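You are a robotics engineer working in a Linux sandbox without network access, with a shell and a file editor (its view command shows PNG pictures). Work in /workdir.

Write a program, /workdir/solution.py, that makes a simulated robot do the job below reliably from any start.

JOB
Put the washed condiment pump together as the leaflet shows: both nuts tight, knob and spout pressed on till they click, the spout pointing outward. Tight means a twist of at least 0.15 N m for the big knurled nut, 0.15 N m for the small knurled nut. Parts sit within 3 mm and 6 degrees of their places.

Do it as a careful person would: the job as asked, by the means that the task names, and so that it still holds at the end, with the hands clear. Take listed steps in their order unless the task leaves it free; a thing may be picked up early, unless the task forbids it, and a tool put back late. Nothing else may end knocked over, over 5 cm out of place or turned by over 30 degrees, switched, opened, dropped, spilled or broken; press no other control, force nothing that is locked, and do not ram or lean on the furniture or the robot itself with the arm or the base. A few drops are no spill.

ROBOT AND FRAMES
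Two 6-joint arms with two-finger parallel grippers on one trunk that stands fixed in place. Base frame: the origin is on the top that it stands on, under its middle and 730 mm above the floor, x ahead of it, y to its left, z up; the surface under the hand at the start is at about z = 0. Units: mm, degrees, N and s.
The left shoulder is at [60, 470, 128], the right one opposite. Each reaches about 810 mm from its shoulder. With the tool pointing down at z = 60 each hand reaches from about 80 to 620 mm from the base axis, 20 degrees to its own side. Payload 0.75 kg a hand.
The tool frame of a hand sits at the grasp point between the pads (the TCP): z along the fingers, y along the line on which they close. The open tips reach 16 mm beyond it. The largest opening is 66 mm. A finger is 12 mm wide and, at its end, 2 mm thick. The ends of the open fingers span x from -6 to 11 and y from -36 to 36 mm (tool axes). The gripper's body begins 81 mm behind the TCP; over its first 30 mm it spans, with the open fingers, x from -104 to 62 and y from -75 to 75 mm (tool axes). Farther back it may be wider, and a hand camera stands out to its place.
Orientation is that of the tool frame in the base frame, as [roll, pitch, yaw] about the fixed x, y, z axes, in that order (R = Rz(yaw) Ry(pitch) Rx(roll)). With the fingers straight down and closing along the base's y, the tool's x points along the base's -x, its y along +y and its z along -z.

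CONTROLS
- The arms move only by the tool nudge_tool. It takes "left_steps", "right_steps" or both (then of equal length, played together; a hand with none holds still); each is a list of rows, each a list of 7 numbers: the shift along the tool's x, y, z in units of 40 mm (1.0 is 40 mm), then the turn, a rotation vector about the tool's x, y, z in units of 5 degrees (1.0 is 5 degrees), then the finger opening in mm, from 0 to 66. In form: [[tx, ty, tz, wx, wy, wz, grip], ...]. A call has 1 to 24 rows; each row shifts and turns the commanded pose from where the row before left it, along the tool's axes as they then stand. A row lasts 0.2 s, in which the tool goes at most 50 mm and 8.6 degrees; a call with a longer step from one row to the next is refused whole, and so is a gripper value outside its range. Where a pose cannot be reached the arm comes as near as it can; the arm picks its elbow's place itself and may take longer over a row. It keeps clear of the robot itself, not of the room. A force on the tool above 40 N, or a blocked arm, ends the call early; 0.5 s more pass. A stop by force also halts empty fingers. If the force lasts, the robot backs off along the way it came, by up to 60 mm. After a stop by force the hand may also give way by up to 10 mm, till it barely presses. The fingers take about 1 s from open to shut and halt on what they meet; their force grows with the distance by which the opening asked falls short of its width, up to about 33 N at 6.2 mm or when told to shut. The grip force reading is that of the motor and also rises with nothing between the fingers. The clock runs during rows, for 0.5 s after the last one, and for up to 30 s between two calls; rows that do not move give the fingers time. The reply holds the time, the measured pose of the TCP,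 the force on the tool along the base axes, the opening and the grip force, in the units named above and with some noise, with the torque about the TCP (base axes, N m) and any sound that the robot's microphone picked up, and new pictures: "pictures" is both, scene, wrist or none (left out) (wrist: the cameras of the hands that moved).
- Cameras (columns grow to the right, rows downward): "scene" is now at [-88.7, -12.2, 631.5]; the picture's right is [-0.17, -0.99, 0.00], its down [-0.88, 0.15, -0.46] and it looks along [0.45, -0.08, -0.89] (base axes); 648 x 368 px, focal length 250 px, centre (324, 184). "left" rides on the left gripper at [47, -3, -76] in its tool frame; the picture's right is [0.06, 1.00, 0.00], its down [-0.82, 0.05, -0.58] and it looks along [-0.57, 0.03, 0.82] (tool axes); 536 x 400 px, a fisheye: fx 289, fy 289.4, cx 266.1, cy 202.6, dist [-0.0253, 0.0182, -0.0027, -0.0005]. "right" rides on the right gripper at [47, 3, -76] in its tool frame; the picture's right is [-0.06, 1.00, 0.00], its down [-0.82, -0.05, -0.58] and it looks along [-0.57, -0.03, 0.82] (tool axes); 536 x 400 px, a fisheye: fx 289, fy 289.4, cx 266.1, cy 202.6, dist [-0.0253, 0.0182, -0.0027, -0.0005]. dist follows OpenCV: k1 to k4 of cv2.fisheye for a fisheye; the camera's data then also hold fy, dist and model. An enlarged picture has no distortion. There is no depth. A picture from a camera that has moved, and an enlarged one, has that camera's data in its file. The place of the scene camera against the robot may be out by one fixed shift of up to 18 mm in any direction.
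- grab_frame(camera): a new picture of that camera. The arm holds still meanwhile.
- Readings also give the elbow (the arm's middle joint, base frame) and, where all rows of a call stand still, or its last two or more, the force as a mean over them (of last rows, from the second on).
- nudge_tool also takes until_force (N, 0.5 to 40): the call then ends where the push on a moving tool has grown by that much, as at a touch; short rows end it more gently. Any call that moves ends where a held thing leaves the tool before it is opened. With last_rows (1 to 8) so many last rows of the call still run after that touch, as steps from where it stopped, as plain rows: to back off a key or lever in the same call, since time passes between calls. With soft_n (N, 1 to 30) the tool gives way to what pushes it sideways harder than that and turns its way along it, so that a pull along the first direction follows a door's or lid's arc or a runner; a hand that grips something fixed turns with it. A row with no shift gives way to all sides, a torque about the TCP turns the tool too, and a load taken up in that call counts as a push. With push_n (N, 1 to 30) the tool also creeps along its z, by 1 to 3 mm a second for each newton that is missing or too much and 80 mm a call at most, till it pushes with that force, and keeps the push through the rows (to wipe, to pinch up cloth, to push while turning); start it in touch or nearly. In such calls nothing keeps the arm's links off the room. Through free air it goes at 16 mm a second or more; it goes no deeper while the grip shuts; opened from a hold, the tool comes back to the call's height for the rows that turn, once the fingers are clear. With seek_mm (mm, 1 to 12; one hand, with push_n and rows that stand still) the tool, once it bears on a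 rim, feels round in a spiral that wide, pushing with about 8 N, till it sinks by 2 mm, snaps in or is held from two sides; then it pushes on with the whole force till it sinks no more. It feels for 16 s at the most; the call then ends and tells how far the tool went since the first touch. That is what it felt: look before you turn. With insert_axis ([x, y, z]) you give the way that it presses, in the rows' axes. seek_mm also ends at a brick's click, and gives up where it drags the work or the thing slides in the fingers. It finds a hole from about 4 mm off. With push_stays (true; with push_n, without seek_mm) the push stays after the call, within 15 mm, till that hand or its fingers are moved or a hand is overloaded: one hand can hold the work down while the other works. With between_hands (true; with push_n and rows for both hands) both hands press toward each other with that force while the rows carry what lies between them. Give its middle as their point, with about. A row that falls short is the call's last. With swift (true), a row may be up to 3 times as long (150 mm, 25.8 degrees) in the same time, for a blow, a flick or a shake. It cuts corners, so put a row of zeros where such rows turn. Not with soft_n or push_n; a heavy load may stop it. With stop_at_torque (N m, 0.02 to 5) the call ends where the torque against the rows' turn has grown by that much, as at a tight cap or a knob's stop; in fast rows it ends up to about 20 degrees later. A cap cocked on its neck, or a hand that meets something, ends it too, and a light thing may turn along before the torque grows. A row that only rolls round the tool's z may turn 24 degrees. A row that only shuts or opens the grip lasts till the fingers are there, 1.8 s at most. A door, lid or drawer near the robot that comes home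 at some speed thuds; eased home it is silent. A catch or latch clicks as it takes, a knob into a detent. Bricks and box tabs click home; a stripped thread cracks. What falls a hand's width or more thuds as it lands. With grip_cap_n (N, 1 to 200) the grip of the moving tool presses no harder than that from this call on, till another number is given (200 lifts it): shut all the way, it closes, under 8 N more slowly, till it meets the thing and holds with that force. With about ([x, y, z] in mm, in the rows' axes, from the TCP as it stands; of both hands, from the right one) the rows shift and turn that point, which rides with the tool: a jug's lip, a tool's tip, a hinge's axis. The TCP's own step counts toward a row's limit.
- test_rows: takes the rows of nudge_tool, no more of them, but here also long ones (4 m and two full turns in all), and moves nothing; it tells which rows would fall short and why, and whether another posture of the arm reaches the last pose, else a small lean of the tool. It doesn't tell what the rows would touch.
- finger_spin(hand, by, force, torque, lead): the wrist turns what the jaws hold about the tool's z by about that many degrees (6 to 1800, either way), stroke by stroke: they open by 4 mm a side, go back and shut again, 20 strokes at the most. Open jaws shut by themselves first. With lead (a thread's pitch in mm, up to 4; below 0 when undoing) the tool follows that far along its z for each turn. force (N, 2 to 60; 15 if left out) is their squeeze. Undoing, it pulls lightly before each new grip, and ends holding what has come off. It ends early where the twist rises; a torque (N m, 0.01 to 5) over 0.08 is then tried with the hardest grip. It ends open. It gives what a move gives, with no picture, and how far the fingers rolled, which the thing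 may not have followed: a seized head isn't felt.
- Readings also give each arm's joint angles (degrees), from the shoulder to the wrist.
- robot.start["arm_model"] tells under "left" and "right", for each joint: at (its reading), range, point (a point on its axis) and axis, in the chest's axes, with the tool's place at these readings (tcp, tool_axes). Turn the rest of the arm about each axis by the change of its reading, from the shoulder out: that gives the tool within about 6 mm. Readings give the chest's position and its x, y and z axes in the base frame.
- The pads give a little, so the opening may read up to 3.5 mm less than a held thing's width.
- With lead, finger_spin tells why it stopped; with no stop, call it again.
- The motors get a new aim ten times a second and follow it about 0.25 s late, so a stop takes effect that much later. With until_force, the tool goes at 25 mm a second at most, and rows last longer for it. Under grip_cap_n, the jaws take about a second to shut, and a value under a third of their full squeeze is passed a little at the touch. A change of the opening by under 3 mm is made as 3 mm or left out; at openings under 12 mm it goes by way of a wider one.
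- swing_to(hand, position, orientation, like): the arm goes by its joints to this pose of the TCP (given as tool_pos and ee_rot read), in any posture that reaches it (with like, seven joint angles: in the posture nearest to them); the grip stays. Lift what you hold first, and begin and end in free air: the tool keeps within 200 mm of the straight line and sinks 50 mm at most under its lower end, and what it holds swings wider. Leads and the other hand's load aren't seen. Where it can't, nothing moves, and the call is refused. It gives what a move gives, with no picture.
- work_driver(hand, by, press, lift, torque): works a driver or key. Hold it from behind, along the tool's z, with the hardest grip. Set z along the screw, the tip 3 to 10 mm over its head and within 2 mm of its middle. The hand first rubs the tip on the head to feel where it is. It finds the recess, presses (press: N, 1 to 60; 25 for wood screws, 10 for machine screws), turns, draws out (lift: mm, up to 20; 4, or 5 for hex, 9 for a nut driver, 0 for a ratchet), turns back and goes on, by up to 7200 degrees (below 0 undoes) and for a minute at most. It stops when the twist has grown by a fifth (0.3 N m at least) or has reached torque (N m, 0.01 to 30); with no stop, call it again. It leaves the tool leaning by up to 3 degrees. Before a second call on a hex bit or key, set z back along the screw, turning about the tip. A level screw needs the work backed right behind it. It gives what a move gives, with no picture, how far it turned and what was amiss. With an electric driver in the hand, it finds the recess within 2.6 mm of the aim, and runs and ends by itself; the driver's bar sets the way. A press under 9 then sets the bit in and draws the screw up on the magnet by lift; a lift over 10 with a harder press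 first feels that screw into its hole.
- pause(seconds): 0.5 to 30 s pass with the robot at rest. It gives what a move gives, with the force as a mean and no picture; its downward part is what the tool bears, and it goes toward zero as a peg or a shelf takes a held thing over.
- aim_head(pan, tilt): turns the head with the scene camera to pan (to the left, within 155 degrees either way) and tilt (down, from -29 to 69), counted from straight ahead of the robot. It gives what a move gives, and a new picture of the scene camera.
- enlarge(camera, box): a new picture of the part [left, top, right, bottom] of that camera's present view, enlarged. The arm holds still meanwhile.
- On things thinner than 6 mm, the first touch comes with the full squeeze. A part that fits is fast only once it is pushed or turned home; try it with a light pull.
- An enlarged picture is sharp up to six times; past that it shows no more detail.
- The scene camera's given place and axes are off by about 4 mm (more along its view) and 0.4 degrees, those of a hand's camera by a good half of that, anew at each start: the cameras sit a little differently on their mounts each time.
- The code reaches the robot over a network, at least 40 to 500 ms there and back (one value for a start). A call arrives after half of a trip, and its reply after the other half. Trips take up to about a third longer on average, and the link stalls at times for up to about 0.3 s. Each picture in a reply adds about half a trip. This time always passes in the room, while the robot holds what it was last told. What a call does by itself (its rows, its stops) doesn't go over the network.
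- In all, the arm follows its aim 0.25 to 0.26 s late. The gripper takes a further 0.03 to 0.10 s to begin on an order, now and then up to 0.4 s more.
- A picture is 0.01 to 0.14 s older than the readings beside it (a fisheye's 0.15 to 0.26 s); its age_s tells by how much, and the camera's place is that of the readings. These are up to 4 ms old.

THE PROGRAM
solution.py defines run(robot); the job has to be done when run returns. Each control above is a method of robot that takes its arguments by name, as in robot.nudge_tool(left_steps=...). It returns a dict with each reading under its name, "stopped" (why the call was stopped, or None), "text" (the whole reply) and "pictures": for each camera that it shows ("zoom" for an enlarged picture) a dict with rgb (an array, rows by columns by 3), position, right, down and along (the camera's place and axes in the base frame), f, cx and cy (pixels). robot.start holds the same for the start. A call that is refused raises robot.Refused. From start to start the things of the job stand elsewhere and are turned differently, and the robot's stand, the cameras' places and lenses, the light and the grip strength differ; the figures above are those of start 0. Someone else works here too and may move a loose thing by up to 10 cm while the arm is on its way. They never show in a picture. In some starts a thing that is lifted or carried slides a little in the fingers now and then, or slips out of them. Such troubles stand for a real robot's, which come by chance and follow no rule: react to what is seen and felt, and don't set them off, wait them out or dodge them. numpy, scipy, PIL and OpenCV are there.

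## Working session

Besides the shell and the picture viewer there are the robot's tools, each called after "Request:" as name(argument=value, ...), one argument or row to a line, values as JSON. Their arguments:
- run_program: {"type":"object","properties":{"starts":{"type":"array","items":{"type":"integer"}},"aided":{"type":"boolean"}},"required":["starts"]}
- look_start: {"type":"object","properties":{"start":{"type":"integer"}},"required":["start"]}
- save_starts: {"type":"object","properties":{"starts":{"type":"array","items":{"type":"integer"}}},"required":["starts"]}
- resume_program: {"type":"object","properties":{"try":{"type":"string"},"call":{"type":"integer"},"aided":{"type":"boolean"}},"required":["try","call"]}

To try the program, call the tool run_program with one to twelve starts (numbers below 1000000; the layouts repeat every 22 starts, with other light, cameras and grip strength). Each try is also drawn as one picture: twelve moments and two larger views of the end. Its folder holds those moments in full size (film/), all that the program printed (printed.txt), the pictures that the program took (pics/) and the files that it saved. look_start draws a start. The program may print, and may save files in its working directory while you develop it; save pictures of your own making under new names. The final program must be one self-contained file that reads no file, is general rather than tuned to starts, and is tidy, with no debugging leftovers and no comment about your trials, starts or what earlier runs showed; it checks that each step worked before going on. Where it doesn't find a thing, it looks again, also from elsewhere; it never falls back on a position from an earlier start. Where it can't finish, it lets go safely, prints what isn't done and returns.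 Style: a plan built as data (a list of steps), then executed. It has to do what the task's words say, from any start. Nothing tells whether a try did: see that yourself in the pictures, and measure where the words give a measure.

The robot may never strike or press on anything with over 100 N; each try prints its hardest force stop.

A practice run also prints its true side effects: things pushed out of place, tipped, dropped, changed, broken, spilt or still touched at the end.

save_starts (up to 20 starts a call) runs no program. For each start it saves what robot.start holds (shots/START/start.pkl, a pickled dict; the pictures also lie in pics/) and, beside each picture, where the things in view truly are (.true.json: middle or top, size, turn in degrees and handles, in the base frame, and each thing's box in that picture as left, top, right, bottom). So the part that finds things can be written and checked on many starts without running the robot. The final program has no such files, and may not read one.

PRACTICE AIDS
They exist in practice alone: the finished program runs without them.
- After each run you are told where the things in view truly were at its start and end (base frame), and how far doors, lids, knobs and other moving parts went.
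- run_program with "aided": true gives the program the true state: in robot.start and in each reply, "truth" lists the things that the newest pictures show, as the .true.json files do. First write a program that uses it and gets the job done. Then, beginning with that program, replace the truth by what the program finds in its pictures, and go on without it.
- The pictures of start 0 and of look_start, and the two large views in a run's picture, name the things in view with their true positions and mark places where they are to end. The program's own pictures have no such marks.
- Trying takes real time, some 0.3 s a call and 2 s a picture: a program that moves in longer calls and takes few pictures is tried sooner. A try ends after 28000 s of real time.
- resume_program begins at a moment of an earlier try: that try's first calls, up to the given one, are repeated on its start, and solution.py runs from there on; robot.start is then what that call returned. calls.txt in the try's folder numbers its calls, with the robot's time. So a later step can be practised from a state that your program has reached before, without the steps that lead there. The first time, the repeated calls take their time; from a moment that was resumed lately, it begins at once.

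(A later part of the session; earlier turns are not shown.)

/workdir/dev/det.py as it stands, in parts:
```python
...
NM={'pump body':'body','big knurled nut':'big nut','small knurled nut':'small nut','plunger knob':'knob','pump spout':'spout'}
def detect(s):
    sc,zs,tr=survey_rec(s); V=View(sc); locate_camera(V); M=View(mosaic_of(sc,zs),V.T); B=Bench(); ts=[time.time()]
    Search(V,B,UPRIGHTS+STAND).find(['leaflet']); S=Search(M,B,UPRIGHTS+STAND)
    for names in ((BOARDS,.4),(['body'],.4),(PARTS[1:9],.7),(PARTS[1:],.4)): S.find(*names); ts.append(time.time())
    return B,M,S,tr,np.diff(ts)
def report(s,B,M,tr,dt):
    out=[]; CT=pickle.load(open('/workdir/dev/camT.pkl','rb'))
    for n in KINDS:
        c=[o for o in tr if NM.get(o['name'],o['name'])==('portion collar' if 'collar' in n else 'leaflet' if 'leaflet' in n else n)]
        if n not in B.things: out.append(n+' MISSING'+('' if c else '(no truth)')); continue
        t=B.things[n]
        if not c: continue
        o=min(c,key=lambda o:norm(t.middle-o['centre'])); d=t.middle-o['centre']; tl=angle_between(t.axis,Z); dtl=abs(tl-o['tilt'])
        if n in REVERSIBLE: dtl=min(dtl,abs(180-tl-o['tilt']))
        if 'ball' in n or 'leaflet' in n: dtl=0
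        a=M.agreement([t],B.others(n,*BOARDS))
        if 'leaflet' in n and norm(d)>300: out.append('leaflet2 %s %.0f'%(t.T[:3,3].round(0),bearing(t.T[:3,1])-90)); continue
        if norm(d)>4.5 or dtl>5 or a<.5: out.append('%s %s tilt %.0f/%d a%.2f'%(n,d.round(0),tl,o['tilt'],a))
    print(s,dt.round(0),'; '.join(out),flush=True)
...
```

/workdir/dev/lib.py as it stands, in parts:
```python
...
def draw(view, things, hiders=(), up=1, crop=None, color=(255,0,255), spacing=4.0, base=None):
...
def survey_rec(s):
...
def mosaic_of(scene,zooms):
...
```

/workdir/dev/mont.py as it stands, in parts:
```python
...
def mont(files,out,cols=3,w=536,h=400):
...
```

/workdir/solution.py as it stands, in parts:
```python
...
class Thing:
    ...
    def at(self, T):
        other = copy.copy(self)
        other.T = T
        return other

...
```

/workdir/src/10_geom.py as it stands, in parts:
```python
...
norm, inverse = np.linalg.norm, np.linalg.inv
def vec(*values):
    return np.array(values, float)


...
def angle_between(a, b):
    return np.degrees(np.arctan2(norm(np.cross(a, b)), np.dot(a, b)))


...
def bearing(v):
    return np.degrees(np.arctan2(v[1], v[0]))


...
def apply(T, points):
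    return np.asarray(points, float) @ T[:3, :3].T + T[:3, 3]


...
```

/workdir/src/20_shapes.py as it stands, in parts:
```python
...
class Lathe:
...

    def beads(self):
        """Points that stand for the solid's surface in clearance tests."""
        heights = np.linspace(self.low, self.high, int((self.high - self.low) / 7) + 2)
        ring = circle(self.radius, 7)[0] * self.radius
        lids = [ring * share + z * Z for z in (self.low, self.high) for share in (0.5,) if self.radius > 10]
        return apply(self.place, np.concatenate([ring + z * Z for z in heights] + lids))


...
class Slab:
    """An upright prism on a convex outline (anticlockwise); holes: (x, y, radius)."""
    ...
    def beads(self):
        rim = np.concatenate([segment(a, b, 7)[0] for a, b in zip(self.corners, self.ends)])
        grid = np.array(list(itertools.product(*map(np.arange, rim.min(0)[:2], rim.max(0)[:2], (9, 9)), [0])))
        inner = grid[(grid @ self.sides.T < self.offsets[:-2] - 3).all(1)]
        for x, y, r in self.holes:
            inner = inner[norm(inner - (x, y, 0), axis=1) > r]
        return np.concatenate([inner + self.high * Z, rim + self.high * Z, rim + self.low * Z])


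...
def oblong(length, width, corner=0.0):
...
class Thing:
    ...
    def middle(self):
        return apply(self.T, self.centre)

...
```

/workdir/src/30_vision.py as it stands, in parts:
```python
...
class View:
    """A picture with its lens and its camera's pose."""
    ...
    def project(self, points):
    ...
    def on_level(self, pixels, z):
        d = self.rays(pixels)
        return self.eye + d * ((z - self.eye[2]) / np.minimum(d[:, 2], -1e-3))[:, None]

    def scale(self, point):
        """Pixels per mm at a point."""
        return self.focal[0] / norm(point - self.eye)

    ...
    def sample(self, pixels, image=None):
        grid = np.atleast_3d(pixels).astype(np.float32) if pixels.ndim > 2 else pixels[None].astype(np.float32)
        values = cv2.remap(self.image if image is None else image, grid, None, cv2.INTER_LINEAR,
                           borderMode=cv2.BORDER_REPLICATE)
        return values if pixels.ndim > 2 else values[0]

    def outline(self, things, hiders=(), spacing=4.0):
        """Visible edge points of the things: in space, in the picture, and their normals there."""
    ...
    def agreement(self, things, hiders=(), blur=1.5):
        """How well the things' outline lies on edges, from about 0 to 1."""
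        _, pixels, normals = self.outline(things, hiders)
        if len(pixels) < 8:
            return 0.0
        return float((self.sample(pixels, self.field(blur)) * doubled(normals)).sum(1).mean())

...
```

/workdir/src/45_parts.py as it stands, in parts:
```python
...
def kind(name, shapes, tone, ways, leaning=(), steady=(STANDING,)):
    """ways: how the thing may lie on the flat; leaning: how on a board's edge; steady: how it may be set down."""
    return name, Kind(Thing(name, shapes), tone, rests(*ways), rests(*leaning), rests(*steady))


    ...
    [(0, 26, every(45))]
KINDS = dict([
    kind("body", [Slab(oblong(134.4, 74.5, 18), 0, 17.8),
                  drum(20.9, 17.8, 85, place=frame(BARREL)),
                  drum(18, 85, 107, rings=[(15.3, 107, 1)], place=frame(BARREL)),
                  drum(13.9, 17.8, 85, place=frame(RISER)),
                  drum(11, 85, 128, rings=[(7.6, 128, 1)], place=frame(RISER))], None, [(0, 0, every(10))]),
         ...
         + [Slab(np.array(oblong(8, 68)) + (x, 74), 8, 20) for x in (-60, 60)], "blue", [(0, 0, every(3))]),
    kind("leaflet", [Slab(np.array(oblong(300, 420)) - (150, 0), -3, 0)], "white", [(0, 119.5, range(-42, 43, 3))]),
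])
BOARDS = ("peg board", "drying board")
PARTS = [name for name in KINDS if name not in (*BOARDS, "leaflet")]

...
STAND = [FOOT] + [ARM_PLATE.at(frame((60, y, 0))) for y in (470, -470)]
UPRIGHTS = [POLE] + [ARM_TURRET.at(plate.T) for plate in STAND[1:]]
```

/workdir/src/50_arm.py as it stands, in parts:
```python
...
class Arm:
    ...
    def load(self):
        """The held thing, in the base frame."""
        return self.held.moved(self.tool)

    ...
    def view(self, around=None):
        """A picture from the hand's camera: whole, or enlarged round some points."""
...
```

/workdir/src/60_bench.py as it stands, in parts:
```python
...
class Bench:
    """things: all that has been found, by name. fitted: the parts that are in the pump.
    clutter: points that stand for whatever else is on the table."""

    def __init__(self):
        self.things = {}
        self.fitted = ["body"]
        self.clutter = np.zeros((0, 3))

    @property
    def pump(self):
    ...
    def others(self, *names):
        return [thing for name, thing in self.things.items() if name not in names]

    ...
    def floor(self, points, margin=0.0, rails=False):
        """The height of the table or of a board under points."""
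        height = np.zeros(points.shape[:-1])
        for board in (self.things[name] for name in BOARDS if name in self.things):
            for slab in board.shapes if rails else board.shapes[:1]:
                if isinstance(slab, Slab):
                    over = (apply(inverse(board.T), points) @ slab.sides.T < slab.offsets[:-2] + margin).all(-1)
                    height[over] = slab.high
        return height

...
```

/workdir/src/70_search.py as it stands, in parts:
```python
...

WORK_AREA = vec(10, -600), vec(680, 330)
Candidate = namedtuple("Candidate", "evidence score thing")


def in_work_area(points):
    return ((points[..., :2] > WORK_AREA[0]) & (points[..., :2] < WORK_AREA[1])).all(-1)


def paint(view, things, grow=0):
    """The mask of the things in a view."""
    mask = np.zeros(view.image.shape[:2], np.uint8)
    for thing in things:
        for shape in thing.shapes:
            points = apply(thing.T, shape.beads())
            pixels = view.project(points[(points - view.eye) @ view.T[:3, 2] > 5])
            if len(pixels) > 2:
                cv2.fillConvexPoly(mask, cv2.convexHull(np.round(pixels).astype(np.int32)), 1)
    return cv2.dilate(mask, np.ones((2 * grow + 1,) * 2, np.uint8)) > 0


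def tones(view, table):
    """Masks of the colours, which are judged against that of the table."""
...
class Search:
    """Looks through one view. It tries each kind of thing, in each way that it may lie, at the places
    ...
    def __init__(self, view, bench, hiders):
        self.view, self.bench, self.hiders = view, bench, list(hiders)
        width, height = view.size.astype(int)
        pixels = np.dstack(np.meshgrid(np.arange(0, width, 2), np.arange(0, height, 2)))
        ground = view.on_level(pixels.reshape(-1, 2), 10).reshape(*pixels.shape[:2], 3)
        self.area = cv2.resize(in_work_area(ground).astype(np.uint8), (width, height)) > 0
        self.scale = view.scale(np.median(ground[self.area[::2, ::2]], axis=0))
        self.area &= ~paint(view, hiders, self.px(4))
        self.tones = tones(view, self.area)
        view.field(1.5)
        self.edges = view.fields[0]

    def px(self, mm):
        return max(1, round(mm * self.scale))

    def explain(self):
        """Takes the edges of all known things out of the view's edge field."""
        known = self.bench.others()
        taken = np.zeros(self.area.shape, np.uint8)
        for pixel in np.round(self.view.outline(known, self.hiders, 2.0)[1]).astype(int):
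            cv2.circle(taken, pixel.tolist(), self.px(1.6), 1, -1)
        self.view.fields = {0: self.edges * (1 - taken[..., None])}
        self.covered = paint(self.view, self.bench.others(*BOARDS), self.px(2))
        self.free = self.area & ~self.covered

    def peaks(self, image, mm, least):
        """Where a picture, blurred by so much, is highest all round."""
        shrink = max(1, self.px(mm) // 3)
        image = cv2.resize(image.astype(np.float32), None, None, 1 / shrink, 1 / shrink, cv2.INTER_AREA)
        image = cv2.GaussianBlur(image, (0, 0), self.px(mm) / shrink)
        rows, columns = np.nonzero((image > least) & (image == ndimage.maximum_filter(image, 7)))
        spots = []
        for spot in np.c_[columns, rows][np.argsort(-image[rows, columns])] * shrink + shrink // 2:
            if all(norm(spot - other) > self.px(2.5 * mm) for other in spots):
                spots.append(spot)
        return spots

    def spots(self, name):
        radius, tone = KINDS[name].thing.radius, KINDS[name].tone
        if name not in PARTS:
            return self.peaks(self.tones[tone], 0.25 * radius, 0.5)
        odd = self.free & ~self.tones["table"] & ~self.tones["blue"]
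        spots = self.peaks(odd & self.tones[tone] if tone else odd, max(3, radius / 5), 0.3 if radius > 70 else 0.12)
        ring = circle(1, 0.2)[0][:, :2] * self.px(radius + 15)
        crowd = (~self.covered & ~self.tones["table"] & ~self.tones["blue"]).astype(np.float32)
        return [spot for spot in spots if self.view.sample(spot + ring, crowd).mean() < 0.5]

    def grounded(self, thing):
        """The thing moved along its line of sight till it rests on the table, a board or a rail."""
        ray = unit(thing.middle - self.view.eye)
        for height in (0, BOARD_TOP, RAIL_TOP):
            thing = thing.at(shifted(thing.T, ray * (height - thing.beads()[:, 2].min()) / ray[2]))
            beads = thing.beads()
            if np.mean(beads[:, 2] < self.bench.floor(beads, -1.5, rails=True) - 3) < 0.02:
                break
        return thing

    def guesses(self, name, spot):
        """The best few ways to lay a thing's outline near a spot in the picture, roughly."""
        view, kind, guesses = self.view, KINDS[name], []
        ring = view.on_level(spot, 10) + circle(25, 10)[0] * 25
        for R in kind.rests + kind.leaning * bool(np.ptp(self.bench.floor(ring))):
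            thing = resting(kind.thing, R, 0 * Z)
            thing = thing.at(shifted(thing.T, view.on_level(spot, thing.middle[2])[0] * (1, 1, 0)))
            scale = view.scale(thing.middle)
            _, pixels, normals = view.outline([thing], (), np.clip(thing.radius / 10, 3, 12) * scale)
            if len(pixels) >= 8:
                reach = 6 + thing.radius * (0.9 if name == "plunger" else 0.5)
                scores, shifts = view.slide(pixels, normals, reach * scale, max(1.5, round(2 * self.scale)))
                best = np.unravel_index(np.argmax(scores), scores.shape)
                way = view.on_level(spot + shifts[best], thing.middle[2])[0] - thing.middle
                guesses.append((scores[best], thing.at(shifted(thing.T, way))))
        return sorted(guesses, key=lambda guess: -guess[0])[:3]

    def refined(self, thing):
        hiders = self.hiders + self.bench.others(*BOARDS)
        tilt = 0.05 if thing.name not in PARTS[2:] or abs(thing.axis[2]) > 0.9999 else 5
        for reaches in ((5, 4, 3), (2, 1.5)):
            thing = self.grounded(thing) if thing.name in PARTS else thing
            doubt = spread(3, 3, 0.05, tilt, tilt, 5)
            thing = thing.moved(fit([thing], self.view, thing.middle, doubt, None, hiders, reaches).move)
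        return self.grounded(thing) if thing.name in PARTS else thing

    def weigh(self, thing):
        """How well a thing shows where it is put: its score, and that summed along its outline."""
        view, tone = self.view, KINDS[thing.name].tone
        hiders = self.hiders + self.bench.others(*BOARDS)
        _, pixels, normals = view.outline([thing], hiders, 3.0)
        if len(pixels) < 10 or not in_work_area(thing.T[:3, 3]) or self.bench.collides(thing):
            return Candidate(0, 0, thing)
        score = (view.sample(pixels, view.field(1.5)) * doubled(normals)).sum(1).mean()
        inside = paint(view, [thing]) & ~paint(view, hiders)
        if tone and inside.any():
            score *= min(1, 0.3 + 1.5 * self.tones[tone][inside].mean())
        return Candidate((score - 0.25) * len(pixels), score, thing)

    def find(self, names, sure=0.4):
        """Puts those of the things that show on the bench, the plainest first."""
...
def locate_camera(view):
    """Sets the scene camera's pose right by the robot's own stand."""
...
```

View /workdir/pics/a.png

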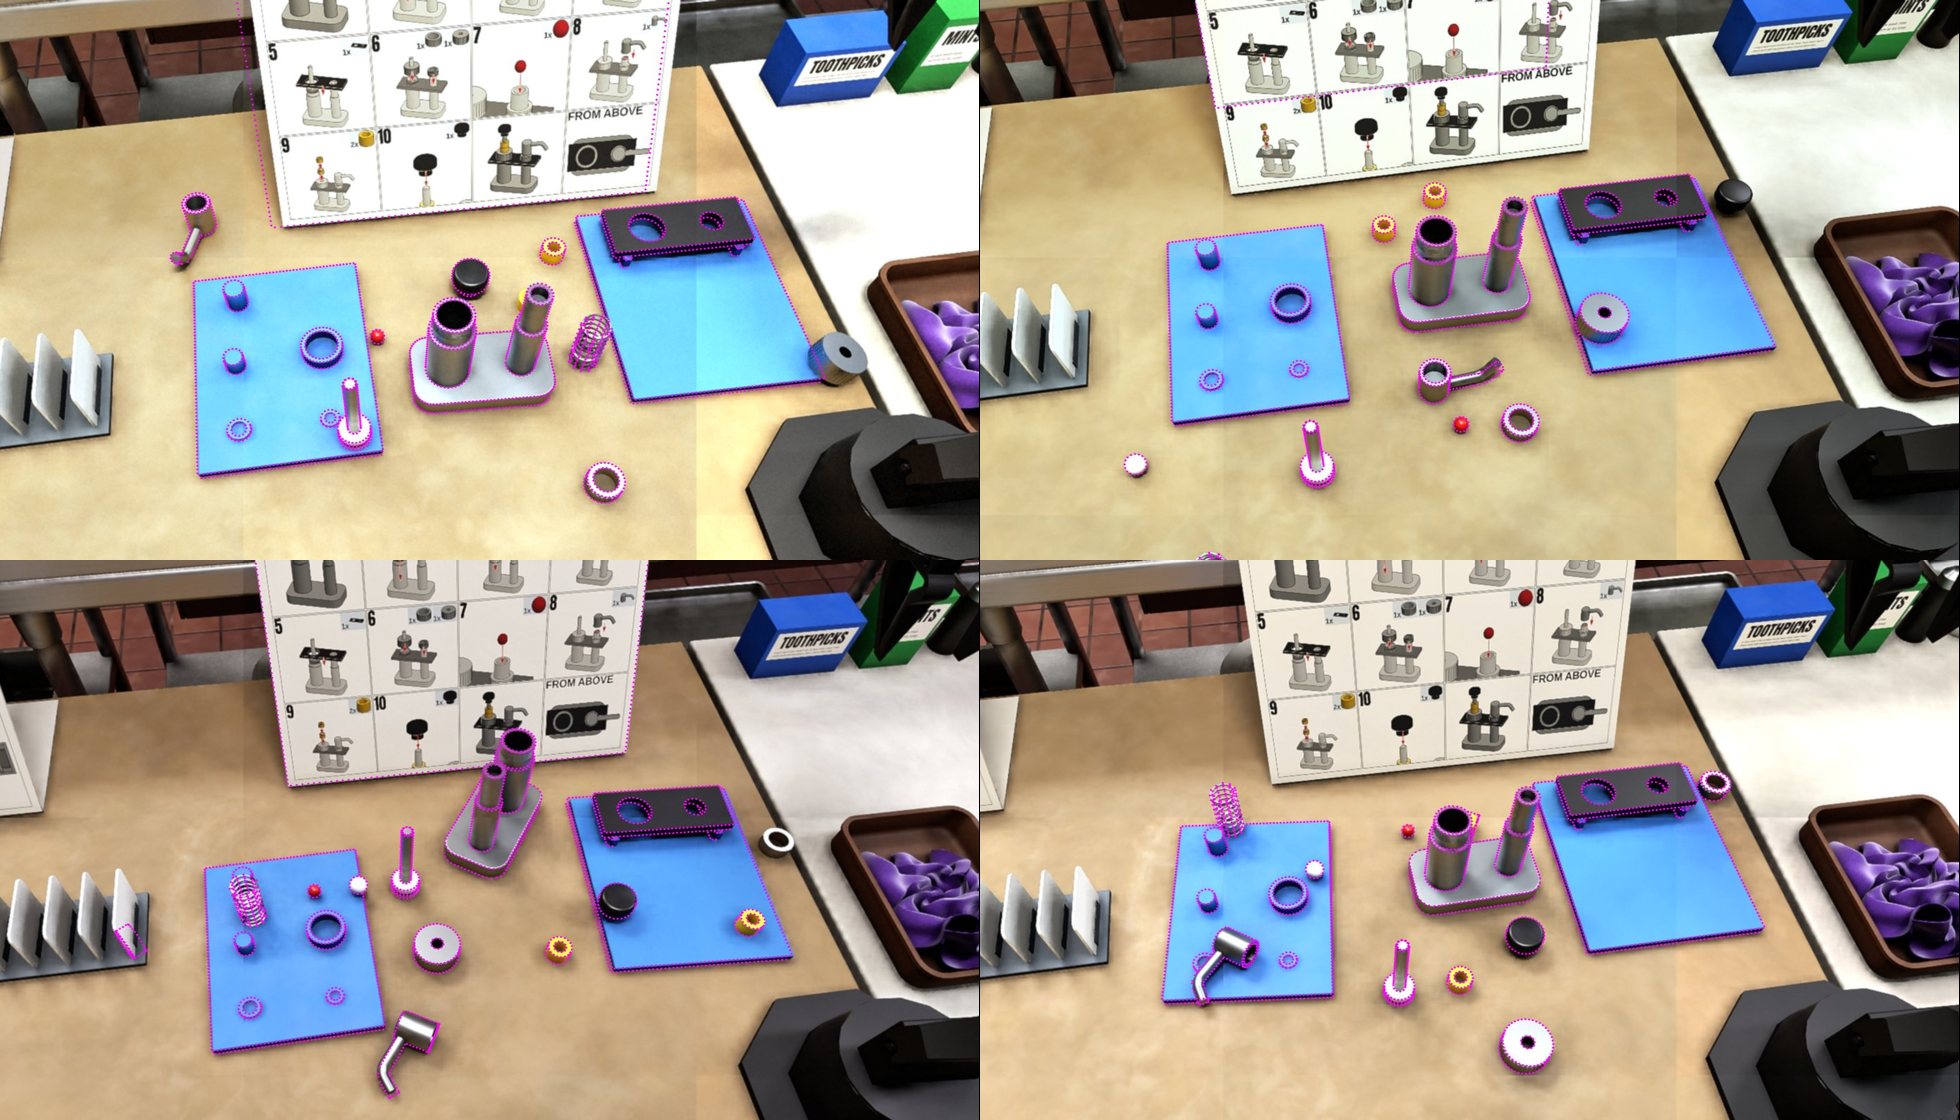

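```bash
cd /workdir; python - <<'E'
p='src/45_parts.py'; s=open(p).read()
s=s.replace('''    kind("leaflet", [Slab(np.array(oblong(300, 420)) - (150, 0), -3, 0)], "white", [(0, 119.5, range(-42, 43, 3))]),
''','''    kind("first leaflet", *LEAFLET),
    kind("second leaflet", *LEAFLET),
''')
s=s.replace('KINDS = dict([','LEAFLET = [Slab(np.array(oblong(300, 420)) - (150, 0), -3, 0)], "white", [(0, 119.5, range(-42, 43, 3))]\nKINDS = dict([')
s=s.replace('''BOARDS = ("peg board", "drying board")
PARTS = [name for name in KINDS if name not in (*BOARDS, "leaflet")]''','''BOARDS, LEAFLETS = ("peg board", "drying board"), ("first leaflet", "second leaflet")
PARTS = [name for name in KINDS if name not in BOARDS + LEAFLETS]''')
open(p,'w').write(s)
p='src/60_bench.py'; s=open(p).read()
s=s.replace('''    clutter: points that stand for whatever else is on the table."""''','''    top: the outline of the table. clutter: points that stand for whatever else is on it."""''')
s=s.replace('''        self.clutter = np.zeros((0, 3))
''','''        self.top = Slab(oblong(2000, 2000), -1, 0)
        self.clutter = np.zeros((0, 3))
''')
s=s.replace('''                    over = (apply(inverse(board.T), points) @ slab.sides.T < slab.offsets[:-2] + margin).all(-1)
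                    height[over] = slab.high''','''                    height[slab.covers(apply(inverse(board.T), points), margin)] = slab.high''')
open(p,'w').write(s)
p='src/20_shapes.py'; s=open(p).read()
s=s.replace('''    def beads(self):
        rim = np.concatenate([segment''','''    def covers(self, points, margin=0.0):
        """Whether points lie over or under the outline."""
        return (points @ self.sides.T < self.offsets[:-2] + margin).all(-1)

    def beads(self):
        rim = np.concatenate([segment''')
s=s.replace("inner = grid[(grid @ self.sides.T < self.offsets[:-2] - 3).all(1)]","inner = grid[self.covers(grid, -3)]")
open(p,'w').write(s)
p='src/70_search.py'; s=open(p).read()
s=s.replace('''WORK_AREA = vec(10, -600), vec(680, 330)
''','''REACHABLE = Slab(np.array(oblong(700, 960)) + (350, -150), -1, 0)
''')
s=s.replace('''def in_work_area(points):
    return ((points[..., :2] > WORK_AREA[0]) & (points[..., :2] < WORK_AREA[1])).all(-1)


''','')
old=s[s.index("        width, height = view.size"):s.index("        self.area &= ~paint")]
new='''        width, height = view.size.astype(int)
        pixels = np.dstack(np.meshgrid(np.arange(0, width, 2), np.arange(0, height, 2)))
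        self.ground = view.on_level(pixels.reshape(-1, 2), 0).reshape(*pixels.shape[:2], 3)
        area = REACHABLE.covers(self.ground) & bench.top.covers(self.ground, -3)
        self.area = cv2.resize(area.astype(np.uint8), (width, height)) > 0
        self.scale = view.scale(np.median(self.ground[area], axis=0))
'''
s=s.replace(old,new)
s=s.replace('''    def explain(self):''','''    def find_table(self):
        bare = ndimage.binary_opening((self.tones["table"] | self.tones["blue"])[::2, ::2], iterations=3)
        labels = ndimage.label(bare & (norm(self.ground, axis=2) < 1000))[0]
        points = self.ground[labels == np.argmax(np.bincount(labels[labels > 0]))][:, :2]
        self.bench.top = Slab(points[ConvexHull(points).vertices], -1, 0)

    def explain(self):''')
s=s.replace("image = cv2.GaussianBlur(image, (0, 0), self.px(mm) / shrink)","image = cv2.GaussianBlur(image, (0, 0), self.px(mm) / shrink, borderType=cv2.BORDER_CONSTANT)")
s=s.replace("not in_work_area(thing.T[:3, 3])","not self.bench.top.covers(thing.T[:3, 3], 10)")
s=s.replace("if np.mean(beads[:, 2] < self.bench.floor(beads, -1.5, rails=True) - 3) < 0.02:","if (beads[:, 2] > self.bench.floor(beads, -1.5, rails=True) - 3.5).all():")
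s=s.replace('''        crowd = (~self.covered & ~self.tones["table"] & ~self.tones["blue"]).astype(np.float32)
        return [spot for spot in spots if self.view.sample(spot + ring, crowd).mean() < 0.5]''','''        return [spot for spot in spots if self.view.sample(spot + ring, odd.astype(np.float32)).mean() < 0.6]''')
s=s.replace('''        self.covered = paint(self.view, self.bench.others(*BOARDS), self.px(2))
        self.free = self.area & ~self.covered''','''        covered = paint(self.view, self.bench.others(*BOARDS), self.px(2))
        self.odd = self.area & ~(covered | self.tones["table"] | self.tones["blue"])''')
s=s.replace('''        odd = self.free & ~self.tones["table"] & ~self.tones["blue"]
''','''        odd = self.odd
''')
s=s.replace('''        return Candidate((score - 0.25)''','''        if thing.name in SQUAT and angle_between(thing.axis, Z) > 40:
            score -= 0.15
        return Candidate((score - 0.25)''')
s=s.replace('Candidate = named','SQUAT = ("knob", "big nut", "small nut", "first collar", "second collar")\nCandidate = named')
open(p,'w').write(s)
s=open('dev/det.py').read().replace("Search(V,B,UPRIGHTS+STAND).find(['leaflet'])","S=Search(V,B,UPRIGHTS+STAND); S.find_table(); S.find(LEAFLETS)")
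s=s.replace("if 'leaflet' in n and norm(d)>300: out.append('leaflet2 %s %.0f'%(t.T[:3,3].round(0),bearing(t.T[:3,1])-90)); continue","if 'leaflet' in n:\n            a=M.agreement([t],B.others(n,*BOARDS))\n            if t.T[1,3]<200 and a<.7: out.append('leaflet %s %.2f'%(t.T[:3,3].round(0),a))\n            continue")
open('dev/det.py','w').write(s)
E
cd dev; export OMP_NUM_THREADS=1 OPENBLAS_NUM_THREADS=1; time python det.py
```

```text
0 [5. 2. 6. 6.] cover plate MISSING; second leaflet MISSING(no truth)
1 [5. 2. 7. 6.] second collar MISSING; second leaflet MISSING
2 [5. 2. 6. 7.] spout [-4. -0.  3.] tilt 80/106 a0.64; second leaflet MISSING(no truth)
3 [ 4.  2.  7. 10.] cover plate MISSING; second collar MISSING; knob [ 3. -4. -8.] tilt 0/0 a0.79; small nut [-53. 545.   2.] tilt 93/0 a0.60; drying board MISSING; first leaflet MISSING; second leaflet MISSING
4 [5. 2. 7. 9.] knob [-1.  5.  3.] tilt 59/0 a0.70; second leaflet MISSING
5 [ 4.  2.  6. 10.] second leaflet MISSING(no truth)
7 [4. 2. 6. 4.] cover plate [  9.  -6. -12.] tilt 0/0 a0.73; second collar MISSING; second leaflet MISSING(no truth)
6 [4. 2. 7. 9.] knob [-1. -2.  4.] tilt 64/0 a0.72; spring [-4. -1. -0.] tilt 0/0 a0.60; second leaflet MISSING(no truth)
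8 [5. 2. 8. 7.] second leaflet MISSING(no truth)
9 [4. 2. 6. 9.] knob [ 2. -2.  5.] tilt 69/0 a0.82; plunger [-4. -2.  2.] tilt 99/96 a0.66; spout [-101.  253.    1.] tilt 0/111 a0.48; second leaflet MISSING(no truth)
10 [5. 2. 6. 8.] cover plate [  9.  -6. -12.] tilt 0/0 a0.74; inlet ball [ 7.  0. -8.] tilt 0/0 a0.65; first collar MISSING; second collar MISSING; knob [ 2. -3.  4.] tilt 65/0 a0.85; leaflet [ 493. -153.    0.] 0.66
11 [5. 2. 7. 7.] knob MISSING; second leaflet MISSING(no truth)
13 [4. 2. 6. 6.] knob [ 3. -0.  3.] tilt 56/0 a0.87; second leaflet MISSING(no truth)
12 [5. 2. 7. 9.] cover plate [  9.  -7. -12.] tilt 0/0 a0.70; outlet ball MISSING; knob [-1.  4.  3.] tilt 59/0 a0.70; spout [-7. -3.  1.] tilt 88/92 a0.60; second leaflet MISSING(no truth)
14 [5. 1. 5. 7.] knob [2. 1. 5.] tilt 68/0 a0.74; spout [-8.  1. -1.] tilt 87/79 a0.49; second leaflet MISSING(no truth)
15 [5. 2. 5. 5.] cover plate MISSING; second leaflet MISSING(no truth)
16 [5. 1. 6. 8.] knob [2. 2. 4.] tilt 60/0 a0.79; second leaflet MISSING(no truth)
17 [5. 3. 9. 7.] knob [ 2. -0.  5.] tilt 70/0 a0.86; spout [-4. -1.  3.] tilt 85/92 a0.63; second leaflet MISSING(no truth)
18 [5. 2. 6. 7.] second collar [0. 1. 1.] tilt 35/28 a0.95; knob [3. 1. 4.] tilt 61/0 a0.77; plunger MISSING; second leaflet MISSING(no truth)
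19 [ 4.  2.  6. 11.] second collar MISSING; knob [ 3. -2.  4.] tilt 66/0 a0.81; second leaflet MISSING(no truth)
real	3m36.024s
user	6m49.254s
sys	0m2.798s
```

```bash
cd /workdir/dev; cat > t30.py <<'E'
from det import *
ims=[]
for s in map(int,sys.argv[1:]):
    sc,zs,tr=survey_rec(s); V=View(sc); locate_camera(V); B=Bench(); S=Search(V,B,UPRIGHTS+STAND); S.find_table(); T=S.tones
    im=np.zeros(V.image.shape,np.uint8)+np.uint8([255,0,255])
    for k,c in (('table',(90,70,40)),('blue',(0,60,160)),('white',(255,255,255)),('black',(0,0,0)),('red',(255,0,0)),('yellow',(255,255,0))): im[T[k]]=c
    cv2.polylines(im,[V.project(B.top.corners).astype(np.int32)],True,(0,255,0),1)
    ims.append(im)
mont(ims,'/workdir/pics/a.png',2,842,478)
E
python t30.py 0 3 10 11
```

```text
(no output)
```

View /workdir/pics/a.png

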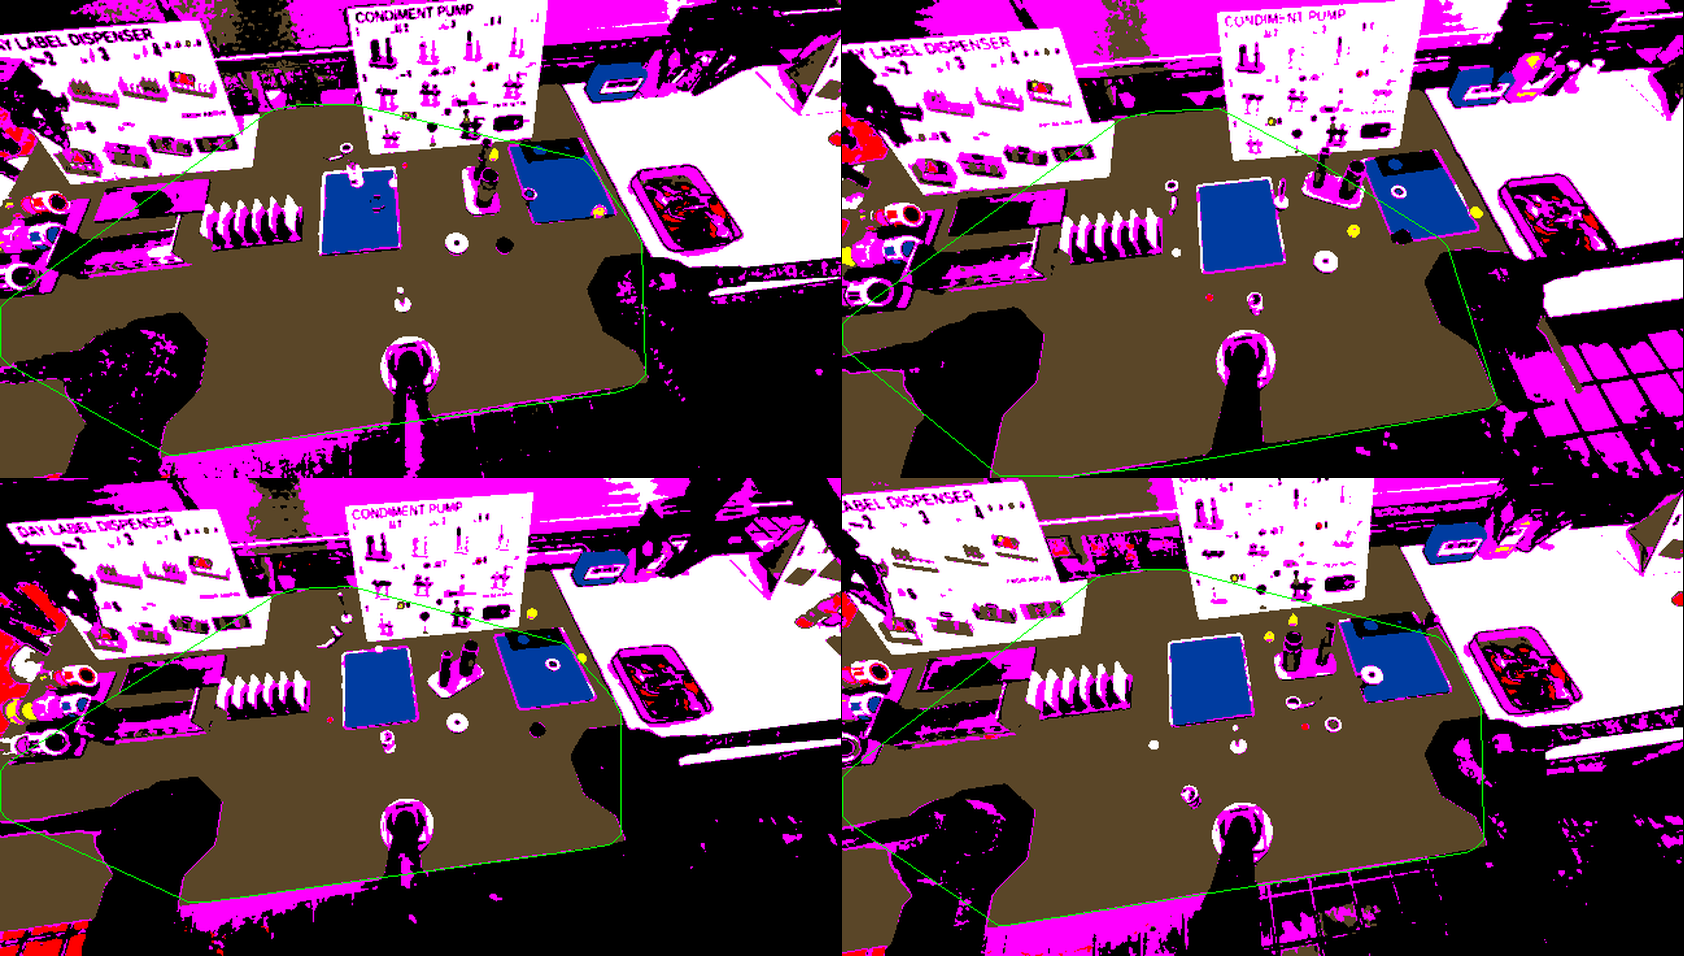

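```bash
cd /workdir; python - <<'E'
p='src/60_bench.py'; s=open(p).read()
s=s.replace('''    top: the outline of the table. clutter: points that stand for whatever else is on it."""''','''    clutter: points that stand for whatever else is on the table."""''')
s=s.replace('''        self.top = Slab(oblong(2000, 2000), -1, 0)
''','')
open(p,'w').write(s)
p='src/70_search.py'; s=open(p).read()
s=s[:s.index('    def find_table')]+s[s.index('    def explain'):]
s=s.replace("self.ground","ground").replace("REACHABLE.covers(ground) & bench.top.covers(ground, -3)","WORK_AREA.covers(ground)").replace('REACHABLE','WORK_AREA')
s=s.replace("not self.bench.top.covers(thing.T[:3, 3], 10)","not WORK_AREA.covers(thing.T[:3, 3], 300 * (thing.name in LEAFLETS))")
s=s.replace('''        covered = paint(self.view, self.bench.others(*BOARDS), self.px(2))
        self.odd = self.area & ~(covered | self.tones["table"] | self.tones["blue"])''','''        plain = paint(self.view, self.bench.others(*BOARDS), self.px(2)) | self.tones["table"] | self.tones["blue"]
        self.odd = self.area & ~plain
        self.enclosed = self.odd & ~widened(~widened(plain & self.area, self.px(60)), self.px(60))''')
s=s.replace("odd = self.odd","odd = self.enclosed")
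s=s.replace('''def paint(view, things, grow=0):''','''def widened(mask, pixels):
    return cv2.distanceTransform((~mask).astype(np.uint8), cv2.DIST_L2, 5) <= pixels


def paint(view, things, grow=0):''').replace("return cv2.dilate(mask, np.ones((2 * grow + 1,) * 2, np.uint8)) > 0","return widened(mask > 0, grow) if grow else mask > 0")
open(p,'w').write(s)
s=open('dev/det.py').read().replace(" S.find_table();","")
open('dev/det.py','w').write(s)
E
cd dev; cat > t31.py <<'E'
from det import *
s=int(sys.argv[1]); names=sys.argv[2:]
sc,zs,tr=survey_rec(s); V=View(sc); locate_camera(V); M=View(mosaic_of(sc,zs),V.T); B=Bench()
B.things={n:KINDS[n].thing.at(T) for n,T in pickle.load(open(f'/workdir/pics/det{s}.pkl','rb')).items() if n not in names}
S=Search(M,B,UPRIGHTS+STAND); S.explain(); ims=[]
for n in names:
    o=[o for o in tr if NM.get(o['name'],o['name'])==('portion collar' if 'collar' in n else n)]; print(n,[(x['centre'],x['tilt']) for x in o]); C=[]
    for p in S.spots(n):
        if min(norm(M.on_level(p,15)[0]-x['centre']) for x in o)>60: continue
        for sc_,t in S.guesses(n,p):
            u=S.refined(t); c=S.weigh(u); C.append(c); print('  ',p,'%.2f'%sc_,t.middle.round(0),'%.0f'%angle_between(t.axis,Z),'->',u.middle.round(0),'%.0f'%angle_between(u.axis,Z),'ev %.0f sc %.2f'%c[:2])
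    for c in sorted(C,key=lambda c:-c[0])[:3]: ims.append(draw(M,[c.thing],B.others(*BOARDS),4,25,spacing=2))
if ims: mont(ims,'/workdir/pics/a.png',3,450,400)
E
export OMP_NUM_THREADS=1 OPENBLAS_NUM_THREADS=1;  python t31.py 13 knob;  python t31.py 9 spout knob
```

```text
knob [([255.0, -368.0, 21.0], 0)]
spout [([439.0, 5.0, 18.0], 111)]Traceback (most recent call last):
  File "/workdir/dev/t31.py", line 11, in <module>
    u=S.refined(t); c=S.weigh(u); C.append(c); print('  ',p,'%.2f'%sc_,t.middle.round(0),'%.0f'%angle_between(t.axis,Z),'->',u.middle.round(0),'%.0f'%angle_between(u.axis,Z),'ev %.0f sc %.2f'%c[:2])
  File "/workdir/src/70_search.py", line 124, in refined
    thing = grounded(thing) if thing.name in PARTS else thing
            ^^^^^^^^
NameError: name 'grounded' is not defined. Did you mean: 'self.grounded'?
Traceback (most recent call last):
  File "/workdir/dev/t31.py", line 11, in <module>
    u=S.refined(t); c=S.weigh(u); C.append(c); print('  ',p,'%.2f'%sc_,t.middle.round(0),'%.0f'%angle_between(t.axis,Z),'->',u.middle.round(0),'%.0f'%angle_between(u.axis,Z),'ev %.0f sc %.2f'%c[:2])
  File "/workdir/src/70_search.py", line 124, in refined
    thing = grounded(thing) if thing.name in PARTS else thing
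            ^^^^^^^^
NameError: name 'grounded' is not defined. Did you mean: 'self.grounded'?
```

View /workdir/pics/a.png

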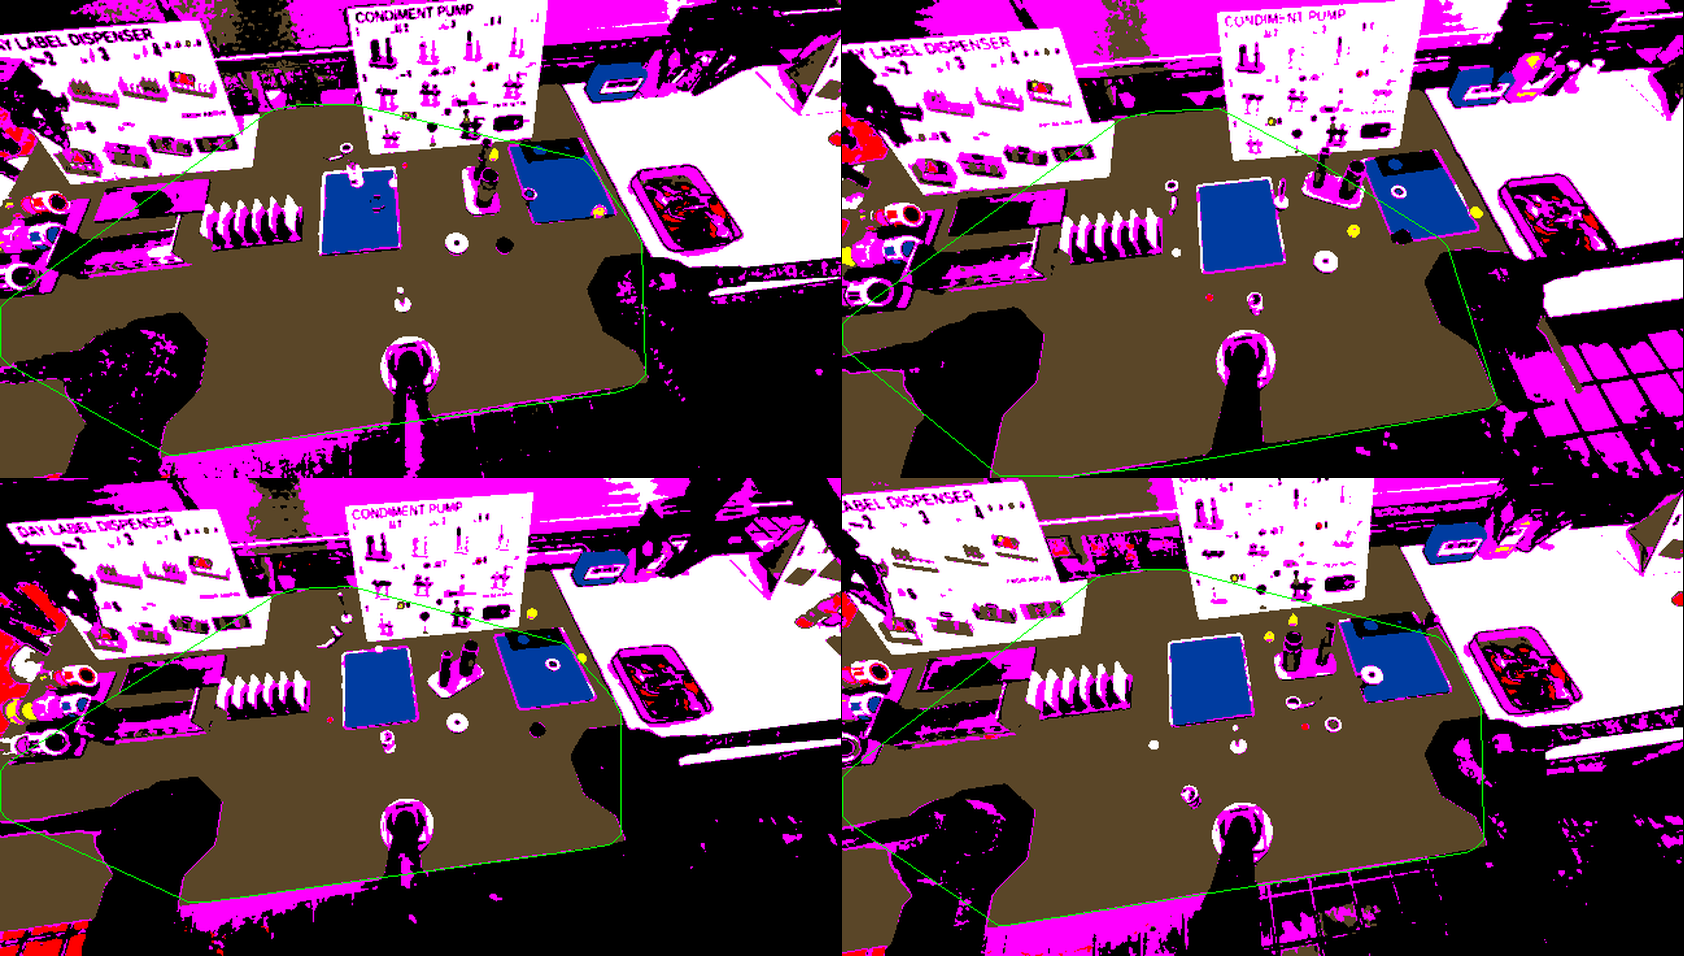

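```bash
cd /workdir; python - <<'E'
p='src/70_search.py'; s=open(p).read()
s=s.replace("= grounded(","= self.grounded(").replace("return grounded(","return self.grounded(")
s=s.replace("guesses.append((scores[best], thing","guesses.append((scores[best] - oddity(thing), thing")
s=s.replace('''        if thing.name in SQUAT and angle_between(thing.axis, Z) > 40:
            score -= 0.15
''','''        score -= oddity(thing)
''')
s=s.replace('''def widened(''','''def oddity(thing):
    """What is held against a squat part that does not stand on its foot."""
    return min(angle_between(thing.axis, Z) / 300, 0.15) * (thing.name in SQUAT)


def widened(''')
open(p,'w').write(s)
E
cd dev; export OMP_NUM_THREADS=1 OPENBLAS_NUM_THREADS=1;  python t31.py 13 knob;  python t31.py 18 plunger; python t31.py 12 'outlet ball' 'cover plate'; python t31.py 9 spout knob
```

```text
knob [([255.0, -368.0, 21.0], 0)]
   [1255  501] 0.92 [ 260. -371.   13.] 0 -> [ 254. -367.   21.] 0 ev 39 sc 0.89
   [1255  501] 0.80 [ 260. -375.   16.] 58 -> [ 255. -371.   24.] 59 ev 25 sc 0.71
   [1255  501] 0.79 [ 263. -371.   16.] 58 -> [ 258. -367.   24.] 55 ev 25 sc 0.71
plunger [([584.0, 150.0, 11.0], 96)]
   [527 237] 0.86 [586. 149.  11.] 96 -> [584. 150.  11.] 97 ev 110 sc 0.76
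   [527 237] 0.70 [587. 156.  11.] 96 -> [567. 151.  19.] 106 ev 83 sc 0.65
   [527 237] 0.67 [585. 140.  11.] 96 -> [579. 143.  13.] 99 ev 84 sc 0.64
outlet ball [([405.0, 203.0, 7.0], 0)]
   [438 393] 0.80 [402. 202.   7.] 0 -> [401. 201.   7.] 0 ev 3 sc 0.38
cover plate [([418.0, -385.0, 24.0], 0)]
   [1324  268] 0.74 [ 434. -397.    4.] 0 -> [ 427. -392.   12.] 0 ev 162 sc 0.69
   [1324  268] 0.58 [ 434. -395.    4.] 0 -> [ 427. -391.   12.] 0 ev 94 sc 0.50
   [1324  268] 0.52 [ 437. -396.    4.] 0 -> [ 427. -392.   12.] 0 ev 162 sc 0.69
   [1220  276] 0.49 [ 433. -389.    4.] 0 -> [ 427. -387.   12.] 0 ev 81 sc 0.47
   [1220  276] 0.45 [ 433. -389.    4.] 0 -> [ 427. -387.   12.] 0 ev 75 sc 0.45
   [1220  276] 0.41 [ 436. -390.    4.] 0 -> [ 427. -387.   12.] 0 ev 81 sc 0.47
spout [([439.0, 5.0, 18.0], 111)]
   [758 318] 0.45 [510. -14.  11.] 90 -> [501. -14.  18.] 88 ev 5 sc 0.29
   [758 318] 0.42 [431.   7.  19.] 0 -> [425.   7.  27.] 0 ev 11 sc 0.35
   [758 318] 0.36 [502. -14.  20.] 178 -> [504. -13.  19.] 179 ev 3 sc 0.27
knob [([183.0, -316.0, 13.0], 0)]
   [1263  585] 0.84 [ 181. -314.   13.] 0 -> [ 182. -315.   13.] 0 ev 38 sc 0.81
   [1263  585] 0.72 [ 184. -314.   16.] 58 -> [ 185. -315.   17.] 43 ev 25 sc 0.63
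   [1263  585] 0.71 [ 184. -318.   16.] 58 -> [ 185. -318.   18.] 69 ev 28 sc 0.66
   [1243  525] 0.34 [ 250. -338.   13.] 0 -> [ 246. -333.   21.] 0 ev 0 sc 0.00
   [1243  525] 0.30 [ 249. -334.   16.] 22 -> [ 243. -327.   24.] 27 ev -15 sc 0.01
   [1243  525] 0.29 [ 247. -345.   16.] 22 -> [ 244. -340.   24.] 20 ev -13 sc 0.03
   [1209  531] 0.35 [ 246. -301.   13.] 0 -> [ 242. -298.   21.] 0 ev -10 sc 0.10
   [1209  531] 0.31 [ 244. -299.   16.] 22 -> [ 241. -297.   24.] 20 ev -15 sc 0.04
   [1209  531] 0.31 [ 244. -301.   16.] 22 -> [ 240. -299.   24.] 25 ev -14 sc 0.03
```

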